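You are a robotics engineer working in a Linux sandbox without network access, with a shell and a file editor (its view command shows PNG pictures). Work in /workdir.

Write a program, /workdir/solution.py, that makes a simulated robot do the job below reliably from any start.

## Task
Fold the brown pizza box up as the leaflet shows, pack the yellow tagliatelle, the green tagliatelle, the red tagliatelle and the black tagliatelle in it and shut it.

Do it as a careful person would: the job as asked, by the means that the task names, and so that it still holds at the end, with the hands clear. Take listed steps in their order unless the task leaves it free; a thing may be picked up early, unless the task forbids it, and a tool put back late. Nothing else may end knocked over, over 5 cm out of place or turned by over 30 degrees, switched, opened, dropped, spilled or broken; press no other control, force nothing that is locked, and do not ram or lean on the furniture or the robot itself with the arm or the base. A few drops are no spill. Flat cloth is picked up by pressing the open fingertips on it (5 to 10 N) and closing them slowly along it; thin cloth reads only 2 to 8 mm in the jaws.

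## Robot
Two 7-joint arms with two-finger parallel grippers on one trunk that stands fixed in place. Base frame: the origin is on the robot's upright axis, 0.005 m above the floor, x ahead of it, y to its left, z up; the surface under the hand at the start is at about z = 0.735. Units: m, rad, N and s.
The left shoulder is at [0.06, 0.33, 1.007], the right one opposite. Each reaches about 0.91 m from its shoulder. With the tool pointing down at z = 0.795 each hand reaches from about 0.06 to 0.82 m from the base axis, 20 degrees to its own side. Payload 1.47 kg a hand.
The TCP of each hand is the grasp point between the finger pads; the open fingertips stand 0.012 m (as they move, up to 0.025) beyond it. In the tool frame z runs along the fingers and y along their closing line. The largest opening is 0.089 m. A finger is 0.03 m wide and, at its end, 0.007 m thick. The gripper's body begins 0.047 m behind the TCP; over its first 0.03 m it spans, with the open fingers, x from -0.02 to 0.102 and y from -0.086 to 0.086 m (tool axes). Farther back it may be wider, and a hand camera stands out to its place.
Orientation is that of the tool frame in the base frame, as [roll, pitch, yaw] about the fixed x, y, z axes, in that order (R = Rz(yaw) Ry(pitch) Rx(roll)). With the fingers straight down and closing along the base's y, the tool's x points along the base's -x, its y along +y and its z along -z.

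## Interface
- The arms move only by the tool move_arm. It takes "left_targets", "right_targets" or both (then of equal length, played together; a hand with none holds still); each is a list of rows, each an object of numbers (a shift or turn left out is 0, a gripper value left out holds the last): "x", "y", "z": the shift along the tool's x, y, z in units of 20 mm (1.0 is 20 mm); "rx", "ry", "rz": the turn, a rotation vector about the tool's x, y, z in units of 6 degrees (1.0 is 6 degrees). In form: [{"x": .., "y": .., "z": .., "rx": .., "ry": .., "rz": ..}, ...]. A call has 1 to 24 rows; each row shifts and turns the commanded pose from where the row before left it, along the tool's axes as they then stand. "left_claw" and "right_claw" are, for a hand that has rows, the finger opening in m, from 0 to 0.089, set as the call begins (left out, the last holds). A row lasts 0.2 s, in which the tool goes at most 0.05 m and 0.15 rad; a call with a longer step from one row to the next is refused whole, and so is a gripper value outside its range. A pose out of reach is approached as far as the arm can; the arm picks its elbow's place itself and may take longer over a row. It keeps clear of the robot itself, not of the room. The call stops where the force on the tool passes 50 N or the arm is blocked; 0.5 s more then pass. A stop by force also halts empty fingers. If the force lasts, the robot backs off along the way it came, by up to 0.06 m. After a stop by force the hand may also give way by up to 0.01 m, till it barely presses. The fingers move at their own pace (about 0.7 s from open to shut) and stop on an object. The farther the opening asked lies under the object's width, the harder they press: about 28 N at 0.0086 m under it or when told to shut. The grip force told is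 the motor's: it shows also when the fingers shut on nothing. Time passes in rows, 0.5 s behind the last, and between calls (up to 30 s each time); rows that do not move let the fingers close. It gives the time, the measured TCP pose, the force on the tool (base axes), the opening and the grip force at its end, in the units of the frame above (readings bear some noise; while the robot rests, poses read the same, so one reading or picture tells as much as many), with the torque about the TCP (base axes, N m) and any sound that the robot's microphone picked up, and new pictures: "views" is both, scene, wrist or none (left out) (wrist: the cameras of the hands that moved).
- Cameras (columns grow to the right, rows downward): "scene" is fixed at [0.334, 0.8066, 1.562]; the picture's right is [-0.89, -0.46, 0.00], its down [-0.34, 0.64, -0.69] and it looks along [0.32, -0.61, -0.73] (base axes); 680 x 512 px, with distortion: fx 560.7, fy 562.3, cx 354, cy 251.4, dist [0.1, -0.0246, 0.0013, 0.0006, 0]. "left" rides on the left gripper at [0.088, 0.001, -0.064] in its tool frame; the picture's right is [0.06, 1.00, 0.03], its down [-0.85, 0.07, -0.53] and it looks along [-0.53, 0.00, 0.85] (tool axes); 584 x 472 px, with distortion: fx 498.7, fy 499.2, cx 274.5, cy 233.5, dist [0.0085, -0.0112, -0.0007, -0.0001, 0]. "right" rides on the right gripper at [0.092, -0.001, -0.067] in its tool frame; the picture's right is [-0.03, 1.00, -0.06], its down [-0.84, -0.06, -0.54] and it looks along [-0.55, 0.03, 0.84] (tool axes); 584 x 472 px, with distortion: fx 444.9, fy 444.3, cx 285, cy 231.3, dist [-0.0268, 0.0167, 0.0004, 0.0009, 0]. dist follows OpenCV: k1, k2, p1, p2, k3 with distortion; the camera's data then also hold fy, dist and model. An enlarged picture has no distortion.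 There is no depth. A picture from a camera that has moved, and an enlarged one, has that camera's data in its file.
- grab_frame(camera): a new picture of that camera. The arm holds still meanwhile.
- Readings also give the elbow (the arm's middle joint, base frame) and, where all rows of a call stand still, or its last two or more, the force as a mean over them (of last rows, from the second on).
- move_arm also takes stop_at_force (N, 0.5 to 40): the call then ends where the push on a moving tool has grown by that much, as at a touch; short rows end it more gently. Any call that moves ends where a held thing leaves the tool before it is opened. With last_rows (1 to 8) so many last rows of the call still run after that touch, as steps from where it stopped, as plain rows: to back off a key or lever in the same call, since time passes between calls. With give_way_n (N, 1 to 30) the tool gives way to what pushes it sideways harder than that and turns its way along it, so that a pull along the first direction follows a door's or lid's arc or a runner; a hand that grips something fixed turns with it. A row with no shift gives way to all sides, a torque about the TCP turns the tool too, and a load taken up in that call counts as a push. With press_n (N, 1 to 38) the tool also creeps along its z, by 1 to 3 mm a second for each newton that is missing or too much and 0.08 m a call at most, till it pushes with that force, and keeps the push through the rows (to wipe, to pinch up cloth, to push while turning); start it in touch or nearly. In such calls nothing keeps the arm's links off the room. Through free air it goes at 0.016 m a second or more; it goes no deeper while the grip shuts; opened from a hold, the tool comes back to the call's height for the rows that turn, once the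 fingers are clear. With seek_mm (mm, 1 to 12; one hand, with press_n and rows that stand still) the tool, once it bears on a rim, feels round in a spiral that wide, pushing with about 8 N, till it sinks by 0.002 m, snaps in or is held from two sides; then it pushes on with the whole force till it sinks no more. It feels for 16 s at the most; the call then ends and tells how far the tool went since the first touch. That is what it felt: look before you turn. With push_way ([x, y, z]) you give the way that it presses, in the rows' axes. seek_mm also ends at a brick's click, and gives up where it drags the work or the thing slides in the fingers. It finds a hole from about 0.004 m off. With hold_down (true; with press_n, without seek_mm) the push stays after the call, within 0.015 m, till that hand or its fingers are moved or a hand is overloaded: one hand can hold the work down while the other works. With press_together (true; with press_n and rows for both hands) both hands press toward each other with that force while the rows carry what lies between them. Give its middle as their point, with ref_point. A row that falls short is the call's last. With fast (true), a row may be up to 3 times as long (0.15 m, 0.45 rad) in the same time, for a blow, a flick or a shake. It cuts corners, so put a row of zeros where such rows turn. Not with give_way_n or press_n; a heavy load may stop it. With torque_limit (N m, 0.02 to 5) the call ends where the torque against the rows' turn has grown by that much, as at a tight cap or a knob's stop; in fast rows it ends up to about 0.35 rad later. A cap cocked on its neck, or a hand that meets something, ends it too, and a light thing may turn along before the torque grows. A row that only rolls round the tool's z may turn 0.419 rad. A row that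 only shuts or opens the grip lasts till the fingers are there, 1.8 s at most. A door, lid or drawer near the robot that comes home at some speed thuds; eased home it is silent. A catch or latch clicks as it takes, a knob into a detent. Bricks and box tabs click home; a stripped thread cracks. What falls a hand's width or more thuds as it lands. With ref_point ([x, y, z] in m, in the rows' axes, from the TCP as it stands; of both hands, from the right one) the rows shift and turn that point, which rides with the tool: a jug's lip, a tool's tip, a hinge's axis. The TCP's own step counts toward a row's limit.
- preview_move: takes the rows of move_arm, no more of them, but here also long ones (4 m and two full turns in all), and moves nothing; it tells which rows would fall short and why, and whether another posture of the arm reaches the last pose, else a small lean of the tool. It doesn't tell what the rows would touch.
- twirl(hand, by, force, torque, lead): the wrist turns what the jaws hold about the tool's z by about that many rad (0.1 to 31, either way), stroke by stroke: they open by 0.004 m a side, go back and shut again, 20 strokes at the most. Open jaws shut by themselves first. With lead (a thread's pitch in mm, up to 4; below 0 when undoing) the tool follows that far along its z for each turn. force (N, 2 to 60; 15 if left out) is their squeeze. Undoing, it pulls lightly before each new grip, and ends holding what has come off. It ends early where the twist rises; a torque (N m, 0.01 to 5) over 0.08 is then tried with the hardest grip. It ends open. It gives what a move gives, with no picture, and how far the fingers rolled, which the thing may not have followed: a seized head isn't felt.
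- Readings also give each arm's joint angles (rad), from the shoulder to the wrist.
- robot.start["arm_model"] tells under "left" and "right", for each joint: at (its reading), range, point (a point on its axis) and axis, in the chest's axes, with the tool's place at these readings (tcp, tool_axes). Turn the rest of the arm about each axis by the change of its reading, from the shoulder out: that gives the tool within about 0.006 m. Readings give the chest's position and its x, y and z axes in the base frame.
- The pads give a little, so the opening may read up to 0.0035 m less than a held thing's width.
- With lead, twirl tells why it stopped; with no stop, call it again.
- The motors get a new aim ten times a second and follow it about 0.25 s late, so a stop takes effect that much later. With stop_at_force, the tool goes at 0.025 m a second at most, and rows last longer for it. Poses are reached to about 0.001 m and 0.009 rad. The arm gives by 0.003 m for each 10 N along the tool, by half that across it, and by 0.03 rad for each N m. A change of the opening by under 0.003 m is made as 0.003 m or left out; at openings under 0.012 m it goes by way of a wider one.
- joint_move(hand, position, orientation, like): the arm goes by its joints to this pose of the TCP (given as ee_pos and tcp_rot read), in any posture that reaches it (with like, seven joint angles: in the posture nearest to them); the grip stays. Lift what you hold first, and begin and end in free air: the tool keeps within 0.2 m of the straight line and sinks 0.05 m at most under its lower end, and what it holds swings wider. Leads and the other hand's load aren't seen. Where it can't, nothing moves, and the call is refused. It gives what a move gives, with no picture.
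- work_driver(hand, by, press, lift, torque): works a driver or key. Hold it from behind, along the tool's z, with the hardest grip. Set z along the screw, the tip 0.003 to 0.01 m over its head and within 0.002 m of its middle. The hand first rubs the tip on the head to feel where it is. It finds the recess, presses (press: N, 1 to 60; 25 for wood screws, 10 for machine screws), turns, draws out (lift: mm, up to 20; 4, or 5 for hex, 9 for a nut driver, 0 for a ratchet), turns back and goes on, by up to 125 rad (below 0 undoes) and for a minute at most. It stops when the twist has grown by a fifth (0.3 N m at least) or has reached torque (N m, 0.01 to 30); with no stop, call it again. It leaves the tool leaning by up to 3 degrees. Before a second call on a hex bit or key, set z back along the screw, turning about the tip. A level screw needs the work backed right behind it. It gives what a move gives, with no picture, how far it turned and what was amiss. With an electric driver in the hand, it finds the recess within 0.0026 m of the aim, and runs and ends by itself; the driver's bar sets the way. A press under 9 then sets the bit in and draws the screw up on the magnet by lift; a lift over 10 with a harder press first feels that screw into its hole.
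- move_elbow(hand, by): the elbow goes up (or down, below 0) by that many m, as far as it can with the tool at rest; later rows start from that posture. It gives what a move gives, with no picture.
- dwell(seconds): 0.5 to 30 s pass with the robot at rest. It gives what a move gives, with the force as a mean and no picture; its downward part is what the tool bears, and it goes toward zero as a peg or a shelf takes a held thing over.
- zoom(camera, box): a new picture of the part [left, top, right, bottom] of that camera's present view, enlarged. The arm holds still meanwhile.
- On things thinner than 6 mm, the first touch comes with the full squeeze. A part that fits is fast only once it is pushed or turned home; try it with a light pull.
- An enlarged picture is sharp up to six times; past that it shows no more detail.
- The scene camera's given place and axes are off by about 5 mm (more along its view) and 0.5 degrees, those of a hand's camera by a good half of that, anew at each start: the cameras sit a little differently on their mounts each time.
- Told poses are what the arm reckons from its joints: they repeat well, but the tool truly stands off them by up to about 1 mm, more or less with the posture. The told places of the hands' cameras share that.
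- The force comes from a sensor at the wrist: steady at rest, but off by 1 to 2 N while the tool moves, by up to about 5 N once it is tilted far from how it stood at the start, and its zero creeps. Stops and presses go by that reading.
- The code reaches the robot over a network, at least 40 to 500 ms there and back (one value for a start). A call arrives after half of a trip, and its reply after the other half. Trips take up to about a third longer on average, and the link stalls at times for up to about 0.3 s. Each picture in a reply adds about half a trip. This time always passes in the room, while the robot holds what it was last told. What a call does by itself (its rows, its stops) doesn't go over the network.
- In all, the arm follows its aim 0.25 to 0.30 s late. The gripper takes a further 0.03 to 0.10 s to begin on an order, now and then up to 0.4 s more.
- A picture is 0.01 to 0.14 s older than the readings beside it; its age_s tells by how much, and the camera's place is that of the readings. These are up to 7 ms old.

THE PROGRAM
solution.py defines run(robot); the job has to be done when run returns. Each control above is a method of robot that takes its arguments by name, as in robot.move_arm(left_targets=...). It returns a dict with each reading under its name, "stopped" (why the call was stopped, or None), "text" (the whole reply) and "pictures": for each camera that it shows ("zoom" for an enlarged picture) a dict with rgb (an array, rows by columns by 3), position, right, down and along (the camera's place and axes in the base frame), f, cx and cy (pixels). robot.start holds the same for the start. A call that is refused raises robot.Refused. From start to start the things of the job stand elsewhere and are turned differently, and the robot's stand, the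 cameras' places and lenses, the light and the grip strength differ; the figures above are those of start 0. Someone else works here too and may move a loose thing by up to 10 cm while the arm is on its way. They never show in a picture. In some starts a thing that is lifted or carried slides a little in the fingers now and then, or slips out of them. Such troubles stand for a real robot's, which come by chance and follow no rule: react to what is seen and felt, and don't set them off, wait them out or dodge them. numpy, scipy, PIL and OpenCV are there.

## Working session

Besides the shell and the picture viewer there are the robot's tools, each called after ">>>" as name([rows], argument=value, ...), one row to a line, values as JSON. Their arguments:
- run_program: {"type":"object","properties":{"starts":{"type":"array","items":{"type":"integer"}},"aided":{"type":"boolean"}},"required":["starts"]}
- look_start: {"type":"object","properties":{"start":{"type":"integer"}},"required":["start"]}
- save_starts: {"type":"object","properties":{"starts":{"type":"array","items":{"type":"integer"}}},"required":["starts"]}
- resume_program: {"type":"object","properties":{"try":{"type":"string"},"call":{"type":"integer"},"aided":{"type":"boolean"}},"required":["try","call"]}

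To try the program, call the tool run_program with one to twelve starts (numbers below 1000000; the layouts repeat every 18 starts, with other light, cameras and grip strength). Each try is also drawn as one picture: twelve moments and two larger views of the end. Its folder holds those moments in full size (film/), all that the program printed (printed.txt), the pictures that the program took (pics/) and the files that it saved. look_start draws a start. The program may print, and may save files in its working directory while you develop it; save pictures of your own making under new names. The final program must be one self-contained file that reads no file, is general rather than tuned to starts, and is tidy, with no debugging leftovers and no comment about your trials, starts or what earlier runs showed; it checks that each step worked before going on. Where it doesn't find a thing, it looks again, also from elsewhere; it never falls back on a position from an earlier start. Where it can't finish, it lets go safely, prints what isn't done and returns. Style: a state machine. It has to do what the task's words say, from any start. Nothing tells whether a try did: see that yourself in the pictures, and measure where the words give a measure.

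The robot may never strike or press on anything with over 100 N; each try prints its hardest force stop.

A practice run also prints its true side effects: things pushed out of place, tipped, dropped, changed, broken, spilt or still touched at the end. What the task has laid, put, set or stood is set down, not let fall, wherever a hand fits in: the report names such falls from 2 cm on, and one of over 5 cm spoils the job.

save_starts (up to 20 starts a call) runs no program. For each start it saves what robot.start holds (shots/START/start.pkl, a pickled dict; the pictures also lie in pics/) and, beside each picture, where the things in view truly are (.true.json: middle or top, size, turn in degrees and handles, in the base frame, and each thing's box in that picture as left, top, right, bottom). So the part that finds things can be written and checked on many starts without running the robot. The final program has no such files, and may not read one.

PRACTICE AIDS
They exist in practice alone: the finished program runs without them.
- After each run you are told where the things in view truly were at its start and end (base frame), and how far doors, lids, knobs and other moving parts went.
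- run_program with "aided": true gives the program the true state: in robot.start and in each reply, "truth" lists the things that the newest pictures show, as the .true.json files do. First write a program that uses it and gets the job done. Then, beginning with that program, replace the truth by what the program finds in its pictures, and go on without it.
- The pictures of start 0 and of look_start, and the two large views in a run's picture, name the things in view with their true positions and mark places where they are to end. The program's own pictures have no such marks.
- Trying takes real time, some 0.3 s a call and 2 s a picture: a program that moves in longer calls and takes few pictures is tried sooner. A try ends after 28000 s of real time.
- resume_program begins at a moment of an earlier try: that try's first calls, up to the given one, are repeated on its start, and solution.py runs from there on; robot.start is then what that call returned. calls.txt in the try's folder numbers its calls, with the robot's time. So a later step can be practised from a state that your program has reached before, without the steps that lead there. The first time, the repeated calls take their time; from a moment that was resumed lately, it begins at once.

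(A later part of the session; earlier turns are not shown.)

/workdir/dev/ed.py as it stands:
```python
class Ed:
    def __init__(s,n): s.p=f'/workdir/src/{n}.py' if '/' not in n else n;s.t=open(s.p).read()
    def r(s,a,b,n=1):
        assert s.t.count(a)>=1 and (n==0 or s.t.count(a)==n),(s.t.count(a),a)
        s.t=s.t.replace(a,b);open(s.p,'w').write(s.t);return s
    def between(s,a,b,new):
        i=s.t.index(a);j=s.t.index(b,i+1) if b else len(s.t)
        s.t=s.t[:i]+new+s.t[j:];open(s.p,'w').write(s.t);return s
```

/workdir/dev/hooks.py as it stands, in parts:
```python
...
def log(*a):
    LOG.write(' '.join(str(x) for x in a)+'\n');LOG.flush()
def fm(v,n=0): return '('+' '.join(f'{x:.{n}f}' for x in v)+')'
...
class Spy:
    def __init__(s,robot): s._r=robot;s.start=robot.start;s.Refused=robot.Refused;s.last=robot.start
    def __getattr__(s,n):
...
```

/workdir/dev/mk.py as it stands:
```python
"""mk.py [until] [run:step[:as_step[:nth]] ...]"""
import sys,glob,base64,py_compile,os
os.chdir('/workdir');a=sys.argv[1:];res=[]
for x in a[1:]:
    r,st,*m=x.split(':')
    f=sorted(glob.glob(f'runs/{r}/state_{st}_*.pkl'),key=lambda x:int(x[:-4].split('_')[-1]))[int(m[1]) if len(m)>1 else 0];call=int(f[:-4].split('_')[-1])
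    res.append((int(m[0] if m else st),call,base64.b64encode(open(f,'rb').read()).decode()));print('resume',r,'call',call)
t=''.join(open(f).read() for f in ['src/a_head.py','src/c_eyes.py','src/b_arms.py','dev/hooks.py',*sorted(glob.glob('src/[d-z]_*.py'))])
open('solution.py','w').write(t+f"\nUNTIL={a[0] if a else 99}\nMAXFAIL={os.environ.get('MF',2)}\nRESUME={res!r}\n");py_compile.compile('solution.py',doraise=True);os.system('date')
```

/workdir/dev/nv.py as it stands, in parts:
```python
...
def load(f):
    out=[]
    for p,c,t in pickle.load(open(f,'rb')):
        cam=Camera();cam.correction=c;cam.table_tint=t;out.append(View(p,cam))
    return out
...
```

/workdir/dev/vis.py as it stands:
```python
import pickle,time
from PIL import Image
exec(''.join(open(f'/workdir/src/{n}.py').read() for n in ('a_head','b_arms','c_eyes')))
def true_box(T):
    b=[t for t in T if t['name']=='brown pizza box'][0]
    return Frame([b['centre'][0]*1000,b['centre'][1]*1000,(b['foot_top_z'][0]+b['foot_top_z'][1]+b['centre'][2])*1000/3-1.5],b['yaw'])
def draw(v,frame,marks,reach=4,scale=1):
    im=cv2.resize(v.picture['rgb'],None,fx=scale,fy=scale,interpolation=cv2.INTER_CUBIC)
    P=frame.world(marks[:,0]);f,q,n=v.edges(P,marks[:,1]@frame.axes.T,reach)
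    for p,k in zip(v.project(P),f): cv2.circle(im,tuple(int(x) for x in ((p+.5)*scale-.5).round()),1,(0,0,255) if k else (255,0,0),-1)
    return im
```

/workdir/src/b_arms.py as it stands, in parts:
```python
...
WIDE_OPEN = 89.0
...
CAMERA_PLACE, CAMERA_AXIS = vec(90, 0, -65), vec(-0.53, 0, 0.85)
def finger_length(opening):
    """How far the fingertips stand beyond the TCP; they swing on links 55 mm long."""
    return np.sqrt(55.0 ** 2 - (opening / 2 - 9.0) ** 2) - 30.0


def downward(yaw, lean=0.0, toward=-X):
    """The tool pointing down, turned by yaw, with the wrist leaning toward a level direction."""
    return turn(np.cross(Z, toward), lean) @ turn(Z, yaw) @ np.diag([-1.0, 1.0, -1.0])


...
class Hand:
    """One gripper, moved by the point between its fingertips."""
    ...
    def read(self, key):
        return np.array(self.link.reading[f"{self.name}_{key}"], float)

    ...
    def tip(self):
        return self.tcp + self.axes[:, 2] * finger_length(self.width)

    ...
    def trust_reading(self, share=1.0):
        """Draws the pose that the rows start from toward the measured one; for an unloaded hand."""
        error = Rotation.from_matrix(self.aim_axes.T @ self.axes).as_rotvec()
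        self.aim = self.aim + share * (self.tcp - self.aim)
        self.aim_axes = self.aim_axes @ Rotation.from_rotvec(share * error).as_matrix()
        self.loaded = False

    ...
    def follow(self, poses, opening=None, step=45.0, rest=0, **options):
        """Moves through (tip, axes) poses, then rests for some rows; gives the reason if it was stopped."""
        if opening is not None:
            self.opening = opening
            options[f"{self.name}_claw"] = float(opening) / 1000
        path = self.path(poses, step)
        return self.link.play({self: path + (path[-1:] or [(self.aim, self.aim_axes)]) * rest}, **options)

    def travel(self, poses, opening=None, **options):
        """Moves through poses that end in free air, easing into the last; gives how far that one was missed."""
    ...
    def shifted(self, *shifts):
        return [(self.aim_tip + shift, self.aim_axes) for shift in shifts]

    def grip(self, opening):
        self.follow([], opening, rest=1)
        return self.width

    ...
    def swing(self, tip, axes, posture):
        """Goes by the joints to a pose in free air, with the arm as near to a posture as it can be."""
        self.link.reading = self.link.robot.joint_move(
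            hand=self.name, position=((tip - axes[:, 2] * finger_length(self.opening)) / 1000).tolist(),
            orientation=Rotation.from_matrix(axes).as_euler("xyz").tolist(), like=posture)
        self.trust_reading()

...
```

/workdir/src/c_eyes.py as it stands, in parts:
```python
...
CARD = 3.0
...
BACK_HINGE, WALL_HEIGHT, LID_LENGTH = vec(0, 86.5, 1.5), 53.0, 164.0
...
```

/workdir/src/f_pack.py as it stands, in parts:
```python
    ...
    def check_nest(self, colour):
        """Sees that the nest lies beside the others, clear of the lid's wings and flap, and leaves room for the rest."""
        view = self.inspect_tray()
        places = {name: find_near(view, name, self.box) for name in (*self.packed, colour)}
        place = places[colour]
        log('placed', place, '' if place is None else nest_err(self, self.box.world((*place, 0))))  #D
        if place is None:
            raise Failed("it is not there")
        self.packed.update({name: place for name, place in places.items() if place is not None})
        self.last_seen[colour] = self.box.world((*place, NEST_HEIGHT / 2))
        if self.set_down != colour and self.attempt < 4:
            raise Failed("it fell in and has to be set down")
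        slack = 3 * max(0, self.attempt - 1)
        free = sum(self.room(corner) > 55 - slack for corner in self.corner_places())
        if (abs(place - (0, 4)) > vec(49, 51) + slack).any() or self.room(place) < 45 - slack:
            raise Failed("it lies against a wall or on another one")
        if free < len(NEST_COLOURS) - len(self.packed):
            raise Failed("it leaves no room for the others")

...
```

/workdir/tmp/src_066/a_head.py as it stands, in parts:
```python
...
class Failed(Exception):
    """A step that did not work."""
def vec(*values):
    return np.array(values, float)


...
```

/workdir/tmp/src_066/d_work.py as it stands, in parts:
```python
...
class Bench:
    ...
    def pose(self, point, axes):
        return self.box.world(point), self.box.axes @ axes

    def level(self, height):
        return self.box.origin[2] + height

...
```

```bash
cd /workdir && python3 - <<'E'
import pickle,os,numpy as np,glob,re
np.set_printoptions(precision=1,suppress=True,linewidth=170)
S={int(n):pickle.load(open(f'shots/{n}/start.pkl','rb')) for n in os.listdir('shots')}
s=S[0];print([k for k in s if k not in('pictures','text')])
m=s['arm_model']['right'];print(m.keys() if isinstance(m,dict) else m)
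print(str(m)[:1500])
for h in('left','right'):
    Q=np.array([S[n][h+'_joint angles'] for n in sorted(S)]);P=np.array([S[n][h+'_ee_pos'] for n in sorted(S)])*1000;R=np.array([S[n][h+'_tcp_rot'] for n in sorted(S)])
    print(h,'pos',P.min(0),P.max(0),'rot',abs(R).min(0),abs(R).max(0))
    o=np.argsort(Q[:,0])
    for k in o[::5]: print('  ',sorted(S)[k],Q[k],P[k])
    print('  ',Q[o[-1]])
E
for d in runs/05[237]_* runs/061_* runs/068*; do echo -n "$(basename $d) "; head -6 $d/all.txt | grep -o " [lr]\[[0-9]*\].*q([-0-9. ]*)" | sed 's/\[.*q//' | tr '\n' ' ' | cut -c1-160; echo; done | grep . 
```

```text
['stopped', 't', 'left_ee_pos', 'left_tcp_rot', 'left_force', 'left_torque', 'left_gripper_width', 'left_grasp_force', 'left_joint angles', 'left_elbow', 'right_ee_pos', 'right_tcp_rot', 'right_force', 'right_torque', 'right_gripper_width', 'right_grasp_force', 'right_joint angles', 'right_elbow', 'chest position', 'chest axes', 'arm_model']
dict_keys(['at', 'range', 'point', 'axis', 'slides', 'tcp', 'tool_axes'])
{'at': [1.16431, -0.25621, -0.66078, 2.15269, -0.16755, 1.19747, -2.56057], 'range': [[-3.05433, 3.05433], [-2.02458, 2.05949], [-3.05433, 3.05433], [-0.05236, 3.15905], [-3.05433, 3.05433], [-1.65806, 3.10669], [-3.05433, 3.05433]], 'point': [[0.06, -0.33, 0.0], [0.06, -0.33, 0.0], [0.0306, -0.3982, 0.2834], [0.0761, -0.3741, 0.2939], [0.3731, -0.1946, 0.2403], [0.3731, -0.1946, 0.2403], [0.4366, -0.1528, 0.1433]], 'axis': [[0.0, 0.0, 1.0], [-0.9185, 0.3955, 0.0], [-0.1002, -0.2328, 0.9673], [-0.4903, 0.8575, 0.1556], [0.7784, 0.5112, -0.3645], [-0.5488, 0.8359, 0.0004], [-0.0001, 0.0004, -1.0]], 'slides': [False, False, False, False, False, False, False], 'tcp': [0.4366, -0.1528, -0.0065], 'tool_axes': [[-1.0, 0.0, 0.0001], [0.0, 1.0, 0.0004], [-0.0001, 0.0004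, -1.0]]}
left pos [366.5  24.5 969.9] [ 614.7  378.2 1084.6] rot [3.1 0.  3.1] [3.1 0.  3.1]
   139 [-1.7  0.9  2.   2.2 -0.8  1.4 -2.5] [452.3 325.7 980.1]
   106 [ 0.1  0.1  0.3  1.9 -0.   1.1 -2.7] [532.2 128.1 969.9]
   150 [ 0.4 -0.   0.1  1.8  0.   1.3 -2.6] [ 456.3   76.3 1047.9]
   133 [ 0.5 -0.   0.   2.   0.   1.2 -2.6] [ 453.8   89.1 1004. ]
   114 [ 0.6 -0.1 -0.1  1.9 -0.   1.3 -2.6] [ 450.8  102.9 1046.1]
   171 [ 0.7 -0.6 -0.4  2.2 -0.2  1.5 -2.7] [ 376.7  269.2 1075.8]
   124 [ 0.8 -0.1 -0.3  2.1 -0.   1.2 -2.6] [ 445.1  125.6 1007.5]
   165 [ 0.8 -0.2 -0.3  2.1 -0.1  1.2 -2.6] [442.6 135.5 994.4]
   138 [ 0.8 -0.2 -0.3  2.1 -0.1  1.2 -2.6] [ 439.6  145.7 1004. ]
   103 [ 0.8 -0.5 -0.5  2.2 -0.2  1.4 -2.7] [ 391.   247.4 1059.7]
   131 [ 0.9 -0.2 -0.4  2.  -0.1  1.4 -2.6] [ 437.8  152.  1066.7]
   11 [ 0.9 -0.2 -0.4  2.1 -0.1  1.3 -2.6] [ 434.4  159.6 1024.1]
   105 [ 1.1 -0.6 -0.6  2.2 -0.3  1.4 -2.6] [ 391.7  246.1 1048.8]
   100 [ 1.2 -0.6 -0.7  2.2 -0.4  1.4 -2.5] [ 402.   229.6 1037.3]
   161 [ 1.2 -0.5 -0.7  2.2 -0.3  1.4 -2.5] [ 413.   208.  1046.8]
   176 [ 1.3 -0.4 -0.9  2.1 -0.4  1.3 -2.7] [ 463.7  264.7 1019.5]
   140 [ 1.3 -0.7 -1.   2.2 -0.6  1.4 -2.6] [441.5 310.3 999.7]
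   15 [ 1.4 -0.8 -0.8  2.2 -0.5  1.6 -2.4] [ 382.5  260.7 1079. ]
   141 [ 1.5 -0.8 -1.1  2.1 -0.7  1.5 -2.4] [ 454.4  280.6 1025.8]
   5 [ 2.2 -0.7 -1.6  1.7 -0.7  1.4 -2.4] [566.9 206.9 984.4]
   [ 2.2 -0.7 -1.6  1.7 -0.7  1.4 -2.4]
right pos [ 332.8 -645.2  970.2] [ 619.   -56.3 1081.1] rot [3.1 0.  3.1] [3.1 0.  3.1]
   133 [-1.1 -0.4  0.8  2.2  0.3  1.3  2.7] [ 454.4 -412.5 1011.1]
   130 [-0.4  0.1 -0.3  1.7  0.   1.3  2.5] [ 468.7 -645.2 1015.3]
   123 [ 0.5 -0.   0.1  2.   0.   1.1 -2.6] [455.6 -81.9 980.5]
   158 [ 0.5 -0.1  0.1  2.   0.   1.2 -2.6] [ 451.7 -100.4 1000.9]
   171 [ 0.5  0.   0.1  1.9 -0.   1.2 -2.5] [ 458.7  -61.2 1009.3]
   177 [ 0.7 -0.2 -0.   1.9 -0.   1.4 -2.4] [ 387.6  -56.3 1073.2]
   100 [ 1.  -0.2 -0.5  2.  -0.1  1.3 -2.6] [ 443.7 -131.6 1055.7]
   163 [ 1.1 -0.6 -0.6  2.2 -0.3  1.4 -2.5] [ 396.1 -238.8 1050.5]
   170 [ 1.1 -0.5 -0.7  2.2 -0.3  1.3 -2.5] [ 409.1 -216.7 1032. ]
   154 [ 1.1 -0.3 -0.6  2.  -0.2  1.4 -2.6] [ 431.3 -167.9 1058.2]
   4 [ 1.2 -0.3 -0.7  2.2 -0.2  1.2 -2.6] [ 427.8 -176.2 1004.1]
   151 [ 1.2 -0.7 -0.8  2.1 -0.5  1.6 -2.6] [ 416.9 -333.  1068.5]
   7 [ 1.3 -0.7 -1.   2.2 -0.6  1.4 -2.6] [ 436.5 -307.8 1008. ]
   164 [ 1.4 -0.8 -1.   2.2 -0.7  1.5 -2.5] [ 441.9 -324.5 1005.9]
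   101 [ 1.5 -0.8 -0.9  2.1 -0.6  1.6 -2.4] [ 419.9 -258.2 1060.4]
   155 [ 1.6 -0.7 -0.9  2.1 -0.5  1.5 -2.3] [ 413.7 -207.5 1056.2]
   150 [ 1.6 -0.7 -0.9  2.1 -0.5  1.5 -2.3] [ 416.2 -201.7 1066.4]
   144 [ 1.7 -0.6 -1.2  2.2 -0.6  1.3 -2.4] [ 452.5 -212.8  970.4]
   112 [ 1.8 -0.4 -1.3  2.1 -0.4  1.2 -2.4] [ 467.4 -156.4  974.9]
   138 [ 2.1 -0.6 -1.5  1.9 -0.7  1.4 -2.4] [ 525.2 -193.3  985.5]
   [ 2.1 -0.6 -1.5  1.9 -0.7  1.4 -2.4]
052_start0  l(1.4 -0.3 -1.0 1.8 -0.2 1.7 -2.6)  r(1.1 -0.1 -0.8 1.7 -0.0 1.7 -2.8)  l(0.9 0.6 -1.1 1.3 0.7 1.6 -2.0) 
052_start11  l(0.8 -0.1 -0.5 1.8 -0.0 1.7 -2.7)  r(1.7 -0.3 -1.2 1.7 -0.2 1.7 -2.6)  l(0.7 -0.1 -0.4 1.8 -0.0 1.7 -1.4)  l(0.6 0.4 -0.4 1.4 0.3 1.4 -1.5) 
052_start2  l(0.3 -0.1 -0.1 1.8 0.0 1.7 -2.8)  r(1.8 -0.4 -1.2 1.7 -0.3 1.7 -2.5)  l(0.4 0.5 0.0 1.2 0.2 1.5 -1.6) 
052_start4  l(1.3 -0.3 -1.0 1.8 -0.1 1.7 -2.6)  r(1.2 -0.1 -0.8 1.7 -0.0 1.7 -2.7)  l(1.1 -0.2 -0.7 1.8 -0.1 1.7 -0.7)  l(0.8 0.3 -0.9 1.6 0.4 1.3 -1.2) 
053_start10  l(1.3 -0.2 -1.0 1.8 -0.1 1.7 -2.6)  r(1.2 -0.1 -0.8 1.7 -0.0 1.7 -2.7)  l(0.9 0.5 -1.1 1.5 0.6 1.5 -2.2) 
053_start13  l(0.8 -0.2 -0.5 1.8 -0.0 1.7 -2.7)  r(0.4 -0.1 -0.0 1.7 0.1 1.7 -2.8)  l(0.7 -0.1 -0.4 1.8 -0.0 1.7 -1.3)  l(0.5 0.1 -0.5 1.8 0.2 1.3 -1.6) 
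053_start3  l(0.6 -0.1 -0.4 1.8 -0.0 1.7 -2.7)  r(1.9 -0.5 -1.2 1.7 -0.3 1.7 -2.4)  l(0.5 -0.1 -0.3 1.8 0.0 1.7 -1.0)  l(0.6 0.4 -0.2 1.4 0.2 1.3 -1.0) 
053_start5  l(1.8 -0.6 -1.2 1.7 -0.4 1.8 -2.3)  r(1.5 -0.2 -1.1 1.7 -0.1 1.7 -2.7)  l(1.5 -0.3 -1.0 1.8 -0.2 1.7 -1.1)  l(1.5 0.1 -1.1 1.8 0.3 1.2 -1.2) 
053_start6  l(0.5 -0.1 -0.3 1.8 0.0 1.7 -2.8)  r(1.8 -0.4 -1.2 1.7 -0.3 1.7 -2.5)  l(0.4 -0.1 -0.2 1.8 0.0 1.7 -1.1)  l(0.5 0.2 -0.1 1.6 0.2 1.2 -1.0) 
053_start8  l(0.7 -0.1 -0.5 1.8 -0.0 1.7 -2.7)  r(1.0 -1.3 -1.0 2.1 -1.0 1.9 -3.1)  r(1.9 -0.5 -1.2 1.7 -0.3 1.7 -2.5)  r(1.9 -0.5 -1.2 1.7 -0.3 1.7 -2.4) 
057_start1  l(0.4 -0.1 -0.2 1.8 0.0 1.7 -2.8)  r(1.8 -0.4 -1.2 1.7 -0.3 1.7 -2.5)  l(0.3 -0.1 -0.1 1.8 0.0 1.7 -1.0)  l(0.4 0.1 -0.0 1.7 0.1 1.2 -0.9) 
057_start10  l(1.3 -0.2 -1.0 1.8 -0.1 1.7 -2.6)  r(1.2 -0.1 -0.8 1.7 -0.0 1.7 -2.7)  l(0.9 0.5 -1.1 1.5 0.6 1.5 -2.2) 
057_start12  l(0.7 -0.1 -0.5 1.8 -0.0 1.7 -2.7)  r(1.8 -0.4 -1.2 1.7 -0.3 1.7 -2.5)  l(0.6 -0.1 -0.4 1.8 -0.0 1.7 -1.2)  l(0.6 0.0 -0.3 1.9 0.2 1.2 -1.3) 
057_start14  l(0.9 -0.2 -0.6 1.8 -0.0 1.7 -2.7)  r(0.5 -0.1 -0.2 1.7 0.0 1.7 -2.8)  l(0.7 -0.1 -0.4 1.8 -0.0 1.7 -1.0)  l(0.6 0.0 -0.5 1.9 0.2 1.2 -1.3) 
057_start15  l(1.7 -0.4 -1.1 1.8 -0.3 1.7 -2.4)  r(0.6 -0.1 -0.2 1.7 0.0 1.7 -2.8)  l(1.3 -0.2 -0.9 1.8 -0.1 1.7 -1.1)  l(1.4 -0.2 -1.3 1.9 0.0 1.2 -1.4) 
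057_start16  l(0.7 -0.1 -0.4 1.8 -0.0 1.7 -2.7)  r(1.2 -0.1 -0.8 1.7 -0.0 1.7 -2.7)  l(0.5 -0.1 -0.3 1.8 0.0 1.7 -0.7)  l(0.6 0.2 -0.2 1.7 0.2 1.1 -0.6) 
057_start17  l(1.2 -0.2 -0.9 1.8 -0.1 1.7 -2.6)  r(2.0 -0.7 -1.2 1.7 -0.5 1.8 -2.3)  l(1.1 -0.2 -0.8 1.8 -0.1 1.7 -1.1)  l(0.8 0.5 -0.7 1.4 0.5 1.3 -1.4) 
057_start9  l(1.4 -0.3 -1.0 1.8 -0.2 1.7 -2.6)  r(0.7 -0.1 -0.3 1.7 0.0 1.7 -2.8)  l(1.2 -0.2 -0.8 1.8 -0.1 1.7 -1.2)  l(1.0 0.2 -1.1 1.8 0.4 1.3 -1.7) 
061_start10  l(1.3 -0.2 -1.0 1.8 -0.1 1.7 -2.6)  r(1.2 -0.1 -0.8 1.7 -0.0 1.7 -2.7)  l(0.9 0.5 -1.1 1.5 0.6 1.5 -2.2) 
061_start18  l(0.8 -0.2 -0.5 1.8 -0.0 1.7 -2.7)  r(1.1 -0.1 -0.8 1.7 -0.0 1.7 -2.7)  l(0.7 0.5 -0.7 1.4 0.5 1.5 -1.8) 
061_start23  l(0.7 -0.1 -0.5 1.8 -0.0 1.7 -2.7)  r(1.2 -0.1 -0.8 1.7 -0.0 1.7 -2.7)  l(0.6 -0.1 -0.3 1.8 -0.0 1.7 -1.2)  l(0.7 0.0 -0.2 1.8 0.2 1.2 -1.1) 
061_start25  l(0.3 -0.1 -0.1 1.8 0.0 1.7 -2.8)  r(-1.4 -0.6 1.2 1.7 0.6 1.9 3.0)  l(0.2 -0.2 -0.2 1.8 -0.0 1.7 -3.1) 
061_start29  l(0.7 -0.1 -0.4 1.8 -0.0 1.7 -2.7)  r(1.2 -0.1 -0.8 1.7 -0.0 1.7 -2.7)  l(0.6 -0.1 -0.3 1.8 0.0 1.7 -1.4)  l(0.6 0.4 -0.4 1.4 0.3 1.4 -1.5) 
061_start33  l(1.7 -0.5 -1.2 1.8 -0.3 1.7 -2.4)  r(0.6 -0.1 -0.3 1.7 0.0 1.7 -2.8)  l(1.3 -0.2 -1.0 1.8 -0.1 1.7 -1.1)  l(1.4 -0.2 -1.3 1.9 -0.1 1.3 -1.3) 
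068_start205  l(0.4 -0.1 -0.2 1.8 0.0 1.7 -2.8)  r(-1.3 -0.6 1.2 1.7 0.5 1.8 3.0)  l(0.3 -0.1 -0.1 1.8 0.0 1.7 -1.0)  l(0.4 0.0 0.0 1.9 0.1 1.1 -0.8) 
068_start208  l(1.7 -0.5 -1.2 1.8 -0.4 1.7 -2.4)  r(-0.4 0.1 -0.3 1.8 0.0 1.2 2.5)  r(-1.7 1.2 1.9 1.7 -1.1 1.8 -3.1)  r(-1.1 0.7 2.0 1.7 -0.5 1.8 -2.3) 
```

```bash
cd /workdir && cat > dev/joints.py <<'E'
import sys,glob,re,numpy as np
np.set_printoptions(precision=1,suppress=True,linewidth=170)
for pat in sys.argv[1:]:
  for d in sorted(glob.glob(f'/workdir/runs/{pat}_*')):
    T=open(d+'/all.txt').read().split('\n')
    if len(T)<200: continue
    o=d[14:].ljust(13)
    for h in 'lr':
        Q=[];n=[]
        for l in T:
            m=re.search(r' '+h+r'\[\d+\].*?q\(([-\d. ]+)\)',l)
            if m: Q.append([float(x) for x in m[1].split()]);n.append(int(l.split()[0]))
        Q=np.array(Q);A=abs(Q)
        ends=[l.split()[0]+':'+re.search(r'joint ([\d, ]+) at',l)[1] for l in T if re.search(h+r'\w+ hand out of reach.*joint [\d, ]+ at its end',l)]
        o+=f' {h} q1,3={Q[0,0]:.1f},{Q[0,2]:.1f} max '+' '.join(f'{A[8:,k].max():.1f}' for k in (0,2,4,6))+f' {",".join(ends[:3])}'.ljust(14)
    print(o)
E
python3 dev/joints.py 052 053 057 061
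```

```text
052_start0    l q1,3=1.4,-1.0 max 3.1 2.7 1.4 3.1 147:1, 7      r q1,3=1.1,-0.8 max 1.5 1.5 0.8 3.0              
052_start11   l q1,3=0.8,-0.5 max 2.9 2.7 1.5 3.1               r q1,3=1.7,-1.2 max 1.7 1.4 1.2 3.1              
052_start2    l q1,3=0.3,-0.1 max 3.0 2.7 1.3 3.1 143:1, 7      r q1,3=1.8,-1.2 max 1.4 1.6 0.8 3.1              
052_start4    l q1,3=1.3,-1.0 max 2.5 2.6 1.1 3.1 156:1, 3, 7,157:7,160:7 r q1,3=1.2,-0.8 max 1.4 1.2 0.6 3.1              
053_start10   l q1,3=1.3,-1.0 max 1.8 2.0 1.0 3.1               r q1,3=1.2,-0.8 max 1.7 1.1 0.7 2.9              
053_start13   l q1,3=0.8,-0.5 max 2.6 2.6 1.1 3.1               r q1,3=0.4,-0.0 max 1.4 1.3 0.5 2.9              
053_start3    l q1,3=0.6,-0.4 max 2.2 2.7 1.0 3.0               r q1,3=1.9,-1.2 max 1.4 1.5 0.8 3.0              
053_start5    l q1,3=1.8,-1.2 max 3.0 2.7 0.9 3.0               r q1,3=1.5,-1.1 max 1.3 1.7 1.7 3.0              
053_start6    l q1,3=0.5,-0.3 max 2.5 2.7 0.8 3.1               r q1,3=1.8,-1.2 max 2.8 2.1 1.2 3.0              
053_start8    l q1,3=0.7,-0.5 max 2.3 2.7 1.0 3.1               r q1,3=1.0,-1.0 max 1.6 1.5 0.8 3.1              
057_start1    l q1,3=0.4,-0.2 max 2.3 2.7 1.0 3.0               r q1,3=1.8,-1.2 max 1.5 1.6 0.8 3.1              
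057_start10   l q1,3=1.3,-1.0 max 2.4 2.6 1.0 3.1               r q1,3=1.2,-0.8 max 1.4 0.9 0.7 2.8              
057_start12   l q1,3=0.7,-0.5 max 2.4 2.7 0.9 3.1               r q1,3=1.8,-1.2 max 2.7 2.1 1.1 3.1              
057_start14   l q1,3=0.9,-0.6 max 2.4 2.7 0.9 3.0               r q1,3=0.5,-0.2 max 1.6 1.6 0.8 2.8              
057_start15   l q1,3=1.7,-1.1 max 2.6 2.7 0.9 3.1               r q1,3=0.6,-0.2 max 1.7 1.1 0.7 2.7              
057_start16   l q1,3=0.7,-0.4 max 2.9 2.7 1.0 3.0               r q1,3=1.2,-0.8 max 1.5 1.5 0.7 3.0              
057_start17   l q1,3=1.2,-0.9 max 2.4 2.6 1.0 3.1               r q1,3=2.0,-1.2 max 1.5 1.4 0.7 3.1              
057_start9    l q1,3=1.4,-1.0 max 2.5 2.7 0.9 3.1               r q1,3=0.7,-0.3 max 1.6 1.6 0.7 2.7              
061_start10   l q1,3=1.3,-1.0 max 2.4 2.6 1.0 3.1               r q1,3=1.2,-0.8 max 1.5 1.3 0.8 2.9              
061_start18   l q1,3=0.8,-0.5 max 2.3 2.7 0.9 3.1               r q1,3=1.1,-0.8 max 1.5 1.5 0.8 2.9              
061_start23   l q1,3=0.7,-0.5 max 2.4 2.7 0.9 3.1               r q1,3=1.2,-0.8 max 1.2 1.7 1.7 3.0              
061_start29   l q1,3=0.7,-0.4 max 2.3 2.6 0.9 3.1               r q1,3=1.2,-0.8 max 1.4 1.4 0.7 2.9              
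061_start33   l q1,3=1.7,-1.2 max 2.5 2.7 1.0 3.1               r q1,3=0.6,-0.3 max 1.7 1.7 0.8 2.7              
```

```bash
cd /workdir && python3 - <<'E'
exec(open('/workdir/dev/vis.py').read())
for y,yaw in((260,8),(-190,0)):
    a=downward(yaw,10,X);print(vec(545,y,735)-a@(480*CAMERA_AXIS+CAMERA_PLACE-finger_length(89)*Z))
E
cat runs/05[37]_*/log.txt runs/061_*/log.txt | grep "out of reach" | sed 's/.*! *[0-9]* //; s/ hand out of reach, approached as far as the arm can: row [0-9]* (row [0-9]*://' | sed 's/short by \(0\.[0-9][0-9]\?\)[0-9]* m and \(0\.[0-9]\)[0-9]* rad.*/\1 \2/' | sort | uniq -c | sort -rn | head -20; grep -h "passed its limit" -B2 -A1 runs/05[37]_*/log.txt runs/061_*/log.txt | cut -c1-130 | head -40; grep -n "stop" runs/067_start209/calls.txt | cut -c1-150| head -40
```

```text
[ 442.14922492  237.1199422  1089.23250982]
[ 440.57360195 -190.         1089.51033466]
      6 right the arm is stretched; 0.00 0.0
      2 left the arm is stretched; 0.00 0.0
      1 left the arm is stretched; 0.00 0.1
121 t275 pinch r(28.1 -81.6 34.6) F(0.7 -2.4 -0.8) w10.0 err(1.5 1.0)1.5 F=91 I=124 Ls=88 Rs=88 T=54 
124 t283 borne r(25.7 -82.2 21.1) F(6.9 2.8 32.1) w10.0 err(1.6 1.0)0.5 I=118 T=62 
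   ! 125 stopped in row 3 (right hand): the force on the tool passed its limit at 51 N (the readings are from after the stop); the
129 t292 pinch r(26.9 -87.0 29.5) F(-2.9 0.2 -4.2) w9.6 lF(2 -0 4) err(3.4 -4.7)0.5 tilt2 B=2 I=121 T=59 
132 t300 borne r(27.0 -88.3 22.5) F(1.3 0.7 34.7) w9.6 err(4.1 -5.7)0.5 B=-0 I=116 T=63 
   ! 133 stopped in row 3 (right hand): the force on the tool passed its limit at 50 N (the readings are from after the stop); the
   ! 135 stopped in row 3 (right hand): the held thing left the tool; the commanded pose is now the measured one
--
203 t438 pinch r(26.4 -83.8 25.7) F(9.3 5.5 28.6) w52.0 err(3.8 14.6)0.5 I=86 
205 t443 borne r(25.7 -84.6 25.4) F(8.0 3.3 31.9) w52.0 F=45 I=88 T=36 
   ! 206 stopped in row 3 (right hand): the force on the tool passed its limit at 51 N (the readings are from after the stop); the
210 t452 pinch r(26.0 -83.4 35.0) F(-0.2 1.2 -1.3) w52.0 err(2.9 11.9)0.5 tilt2 B=2 F=49 I=85 LFe=91 Ls=88 RFe=90 Rs=88 
```

```bash
cd /workdir && python3 - <<'E'
exec(open('/workdir/dev/ed.py').read())
e=Ed('b_arms')
e.r('''LEFT_ELBOW_OUT =''','''READY_PLACES = {"left": vec(442, 237, 1090), "right": vec(442, -190, 1090)}
READY_POSTURES = {"left": [0.5, -0.1, -0.3, 1.8, 0.0, 1.7, -2.8], "right": [0.4, -0.1, 0.0, 1.7, 0.0, 1.7, -2.8]}
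LEFT_ELBOW_OUT =''')
e.r('''    def view(self):
''','''    @property
    def cramped(self):
        """Whether a joint of the arm is at its end."""
        ends = np.array(self.link.robot.start["arm_model"][self.name]["range"])
        return abs(ends - self.read("joint angles")[:, None]).min() < 0.03

    def view(self):
''')
e.r('''            self.travel([(tip, axes)])

''','''            if self.travel([(tip, axes)]) > 10 and self.cramped:
                raise Failed(f"the {self.name} arm is at the end of a joint")

''')
e.r('''    def feel(self, shift''','''    def unwind(self):
        """Rises high over the table and takes up a posture from which the work is in reach."""
        place = READY_PLACES[self.name]
        self.follow(self.shifted((place[2] - self.tip[2]) * Z), WIDE_OPEN)
        self.swing(place, downward(8 if self.name == "left" else 0, 10, X), READY_POSTURES[self.name])

    def feel(self, shift''')
e=Ed('e_job')
e.r('''    def survey(self):
''','''    def ready_arms(self):
        for hand in (self.right, self.left) if self.attempt % 2 else (self.left, self.right):
            hand.unwind()
            log('ready', fm(hand.tip), fm(hand.read("joint angles"), 1))  #D
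            if np.linalg.norm(hand.tip - READY_PLACES[hand.name]) > 20:
                raise Failed(f"the {hand.name} arm did not get there")

    def survey(self):
''')
e=Ed('d_work')
e.r('''            if hand is self.holder and not for_good or hand.tip[2] > self.level(220):
                continue
            hand.carrying = False
            if hand.squeeze > 1 and hand.width > CARD / 2:
                hand.grip(min(WIDE_OPEN, max(24, hand.width + 9)))
            hand.follow(hand.shifted(-100 * hand.aim_axes[:, 2]), step=20)
            hand.trust_reading()
''','''            if hand is self.holder and not for_good:
                continue
            cramped, hand.carrying = hand.cramped, False
            if hand.tip[2] < self.level(220):
                if hand.squeeze > 1 and hand.width > CARD / 2:
                    hand.grip(min(WIDE_OPEN, max(24, hand.width + 9)))
                hand.follow(hand.shifted(-100 * hand.aim_axes[:, 2]), step=20)
                hand.trust_reading()
            if cramped and not for_good:
                with suppress(self.link.robot.Refused):
                    hand.unwind()
''')
e=Ed('a_head')
e.r("from functools","from contextlib import suppress\nfrom functools")
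e=Ed('g_run')
e.r('''        ("find the flat box"''','''        ("ready the arms", job.ready_arms, None),
        ("find the flat box"''')
e=Ed('f_pack')
s=open('src/f_pack.py').read()
print([l for l in s.split('\n') if len(l)>120 and not l.endswith('#D')])
E
grep -n "arm_model" dev/hooks.py
```

```text
['        """Sees that the nest lies beside the others, clear of the lid\'s wings and flap, and leaves room for the rest."""', '            return self.pose(BACK_HINGE + 203 * up - 11 * inward, downward(180, np.interp(angle, [20, 90], [50, 45]), Y))']
```

```bash
cd /workdir && python3 - <<'E'
exec(open('/workdir/dev/ed.py').read())
e=Ed('f_pack')
e.r("clear of the lid's wings and flap, and leaves room for the rest.","clear of the wings' and flap's way, with room for the rest.")
e.r('''            return self.pose(BACK_HINGE + 203 * up - 11 * inward, downward(180, np.interp(angle, [20, 90], [50, 45]), Y))''',
'''            axes = downward(180, np.interp(angle, [20, 90], [50, 45]), Y)
            return self.pose(BACK_HINGE + 203 * up - 11 * inward, axes)''')
s=open('dev/hooks.py').read()
s=s.replace("s._r=robot;s.start=robot.start;","s._r=robot;s.start={'arm_model':{h:{'range':[[-3.054,3.054],[-2.025,2.059],[-3.054,3.054],[-0.052,3.159],[-3.054,3.054],[-1.658,3.107],[-3.054,3.054]]} for h in('left','right')},**robot.start};")
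open('dev/hooks.py','w').write(s)
import pickle,os,numpy as np
S={int(n):pickle.load(open(f'shots/{n}/start.pkl','rb')) for n in os.listdir('shots')}
print(S[0]['arm_model']['left']['range'])
print('odd',[(n,n%18,h[0]) for n in sorted(S) for h in('left','right') if S[n][h+'_joint angles'][0]<-0.2 or S[n][h+'_joint angles'][6]>0])
print(sorted((round(float(np.linalg.norm(np.subtract(S[n]['left_ee_pos'],S[n]['right_ee_pos'])[:2])),3),n) for n in S)[:6])
E
MF=6 python3 dev/mk.py
```

```text
[[-3.05433, 3.05433], [-2.02458, 2.05949], [-3.05433, 3.05433], [-0.05236, 3.15905], [-3.05433, 3.05433], [-1.65806, 3.10669], [-3.05433, 3.05433]]
odd [(8, 8, 'r'), (104, 14, 'l'), (108, 0, 'r'), (119, 11, 'r'), (123, 15, 'l'), (130, 4, 'r'), (133, 7, 'r'), (139, 13, 'l'), (148, 4, 'r'), (172, 10, 'r'), (173, 11, 'r')]
[(0.281, 150), (0.284, 177), (0.29, 163), (0.297, 122), (0.297, 147), (0.307, 174)]
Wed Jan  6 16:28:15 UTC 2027
```

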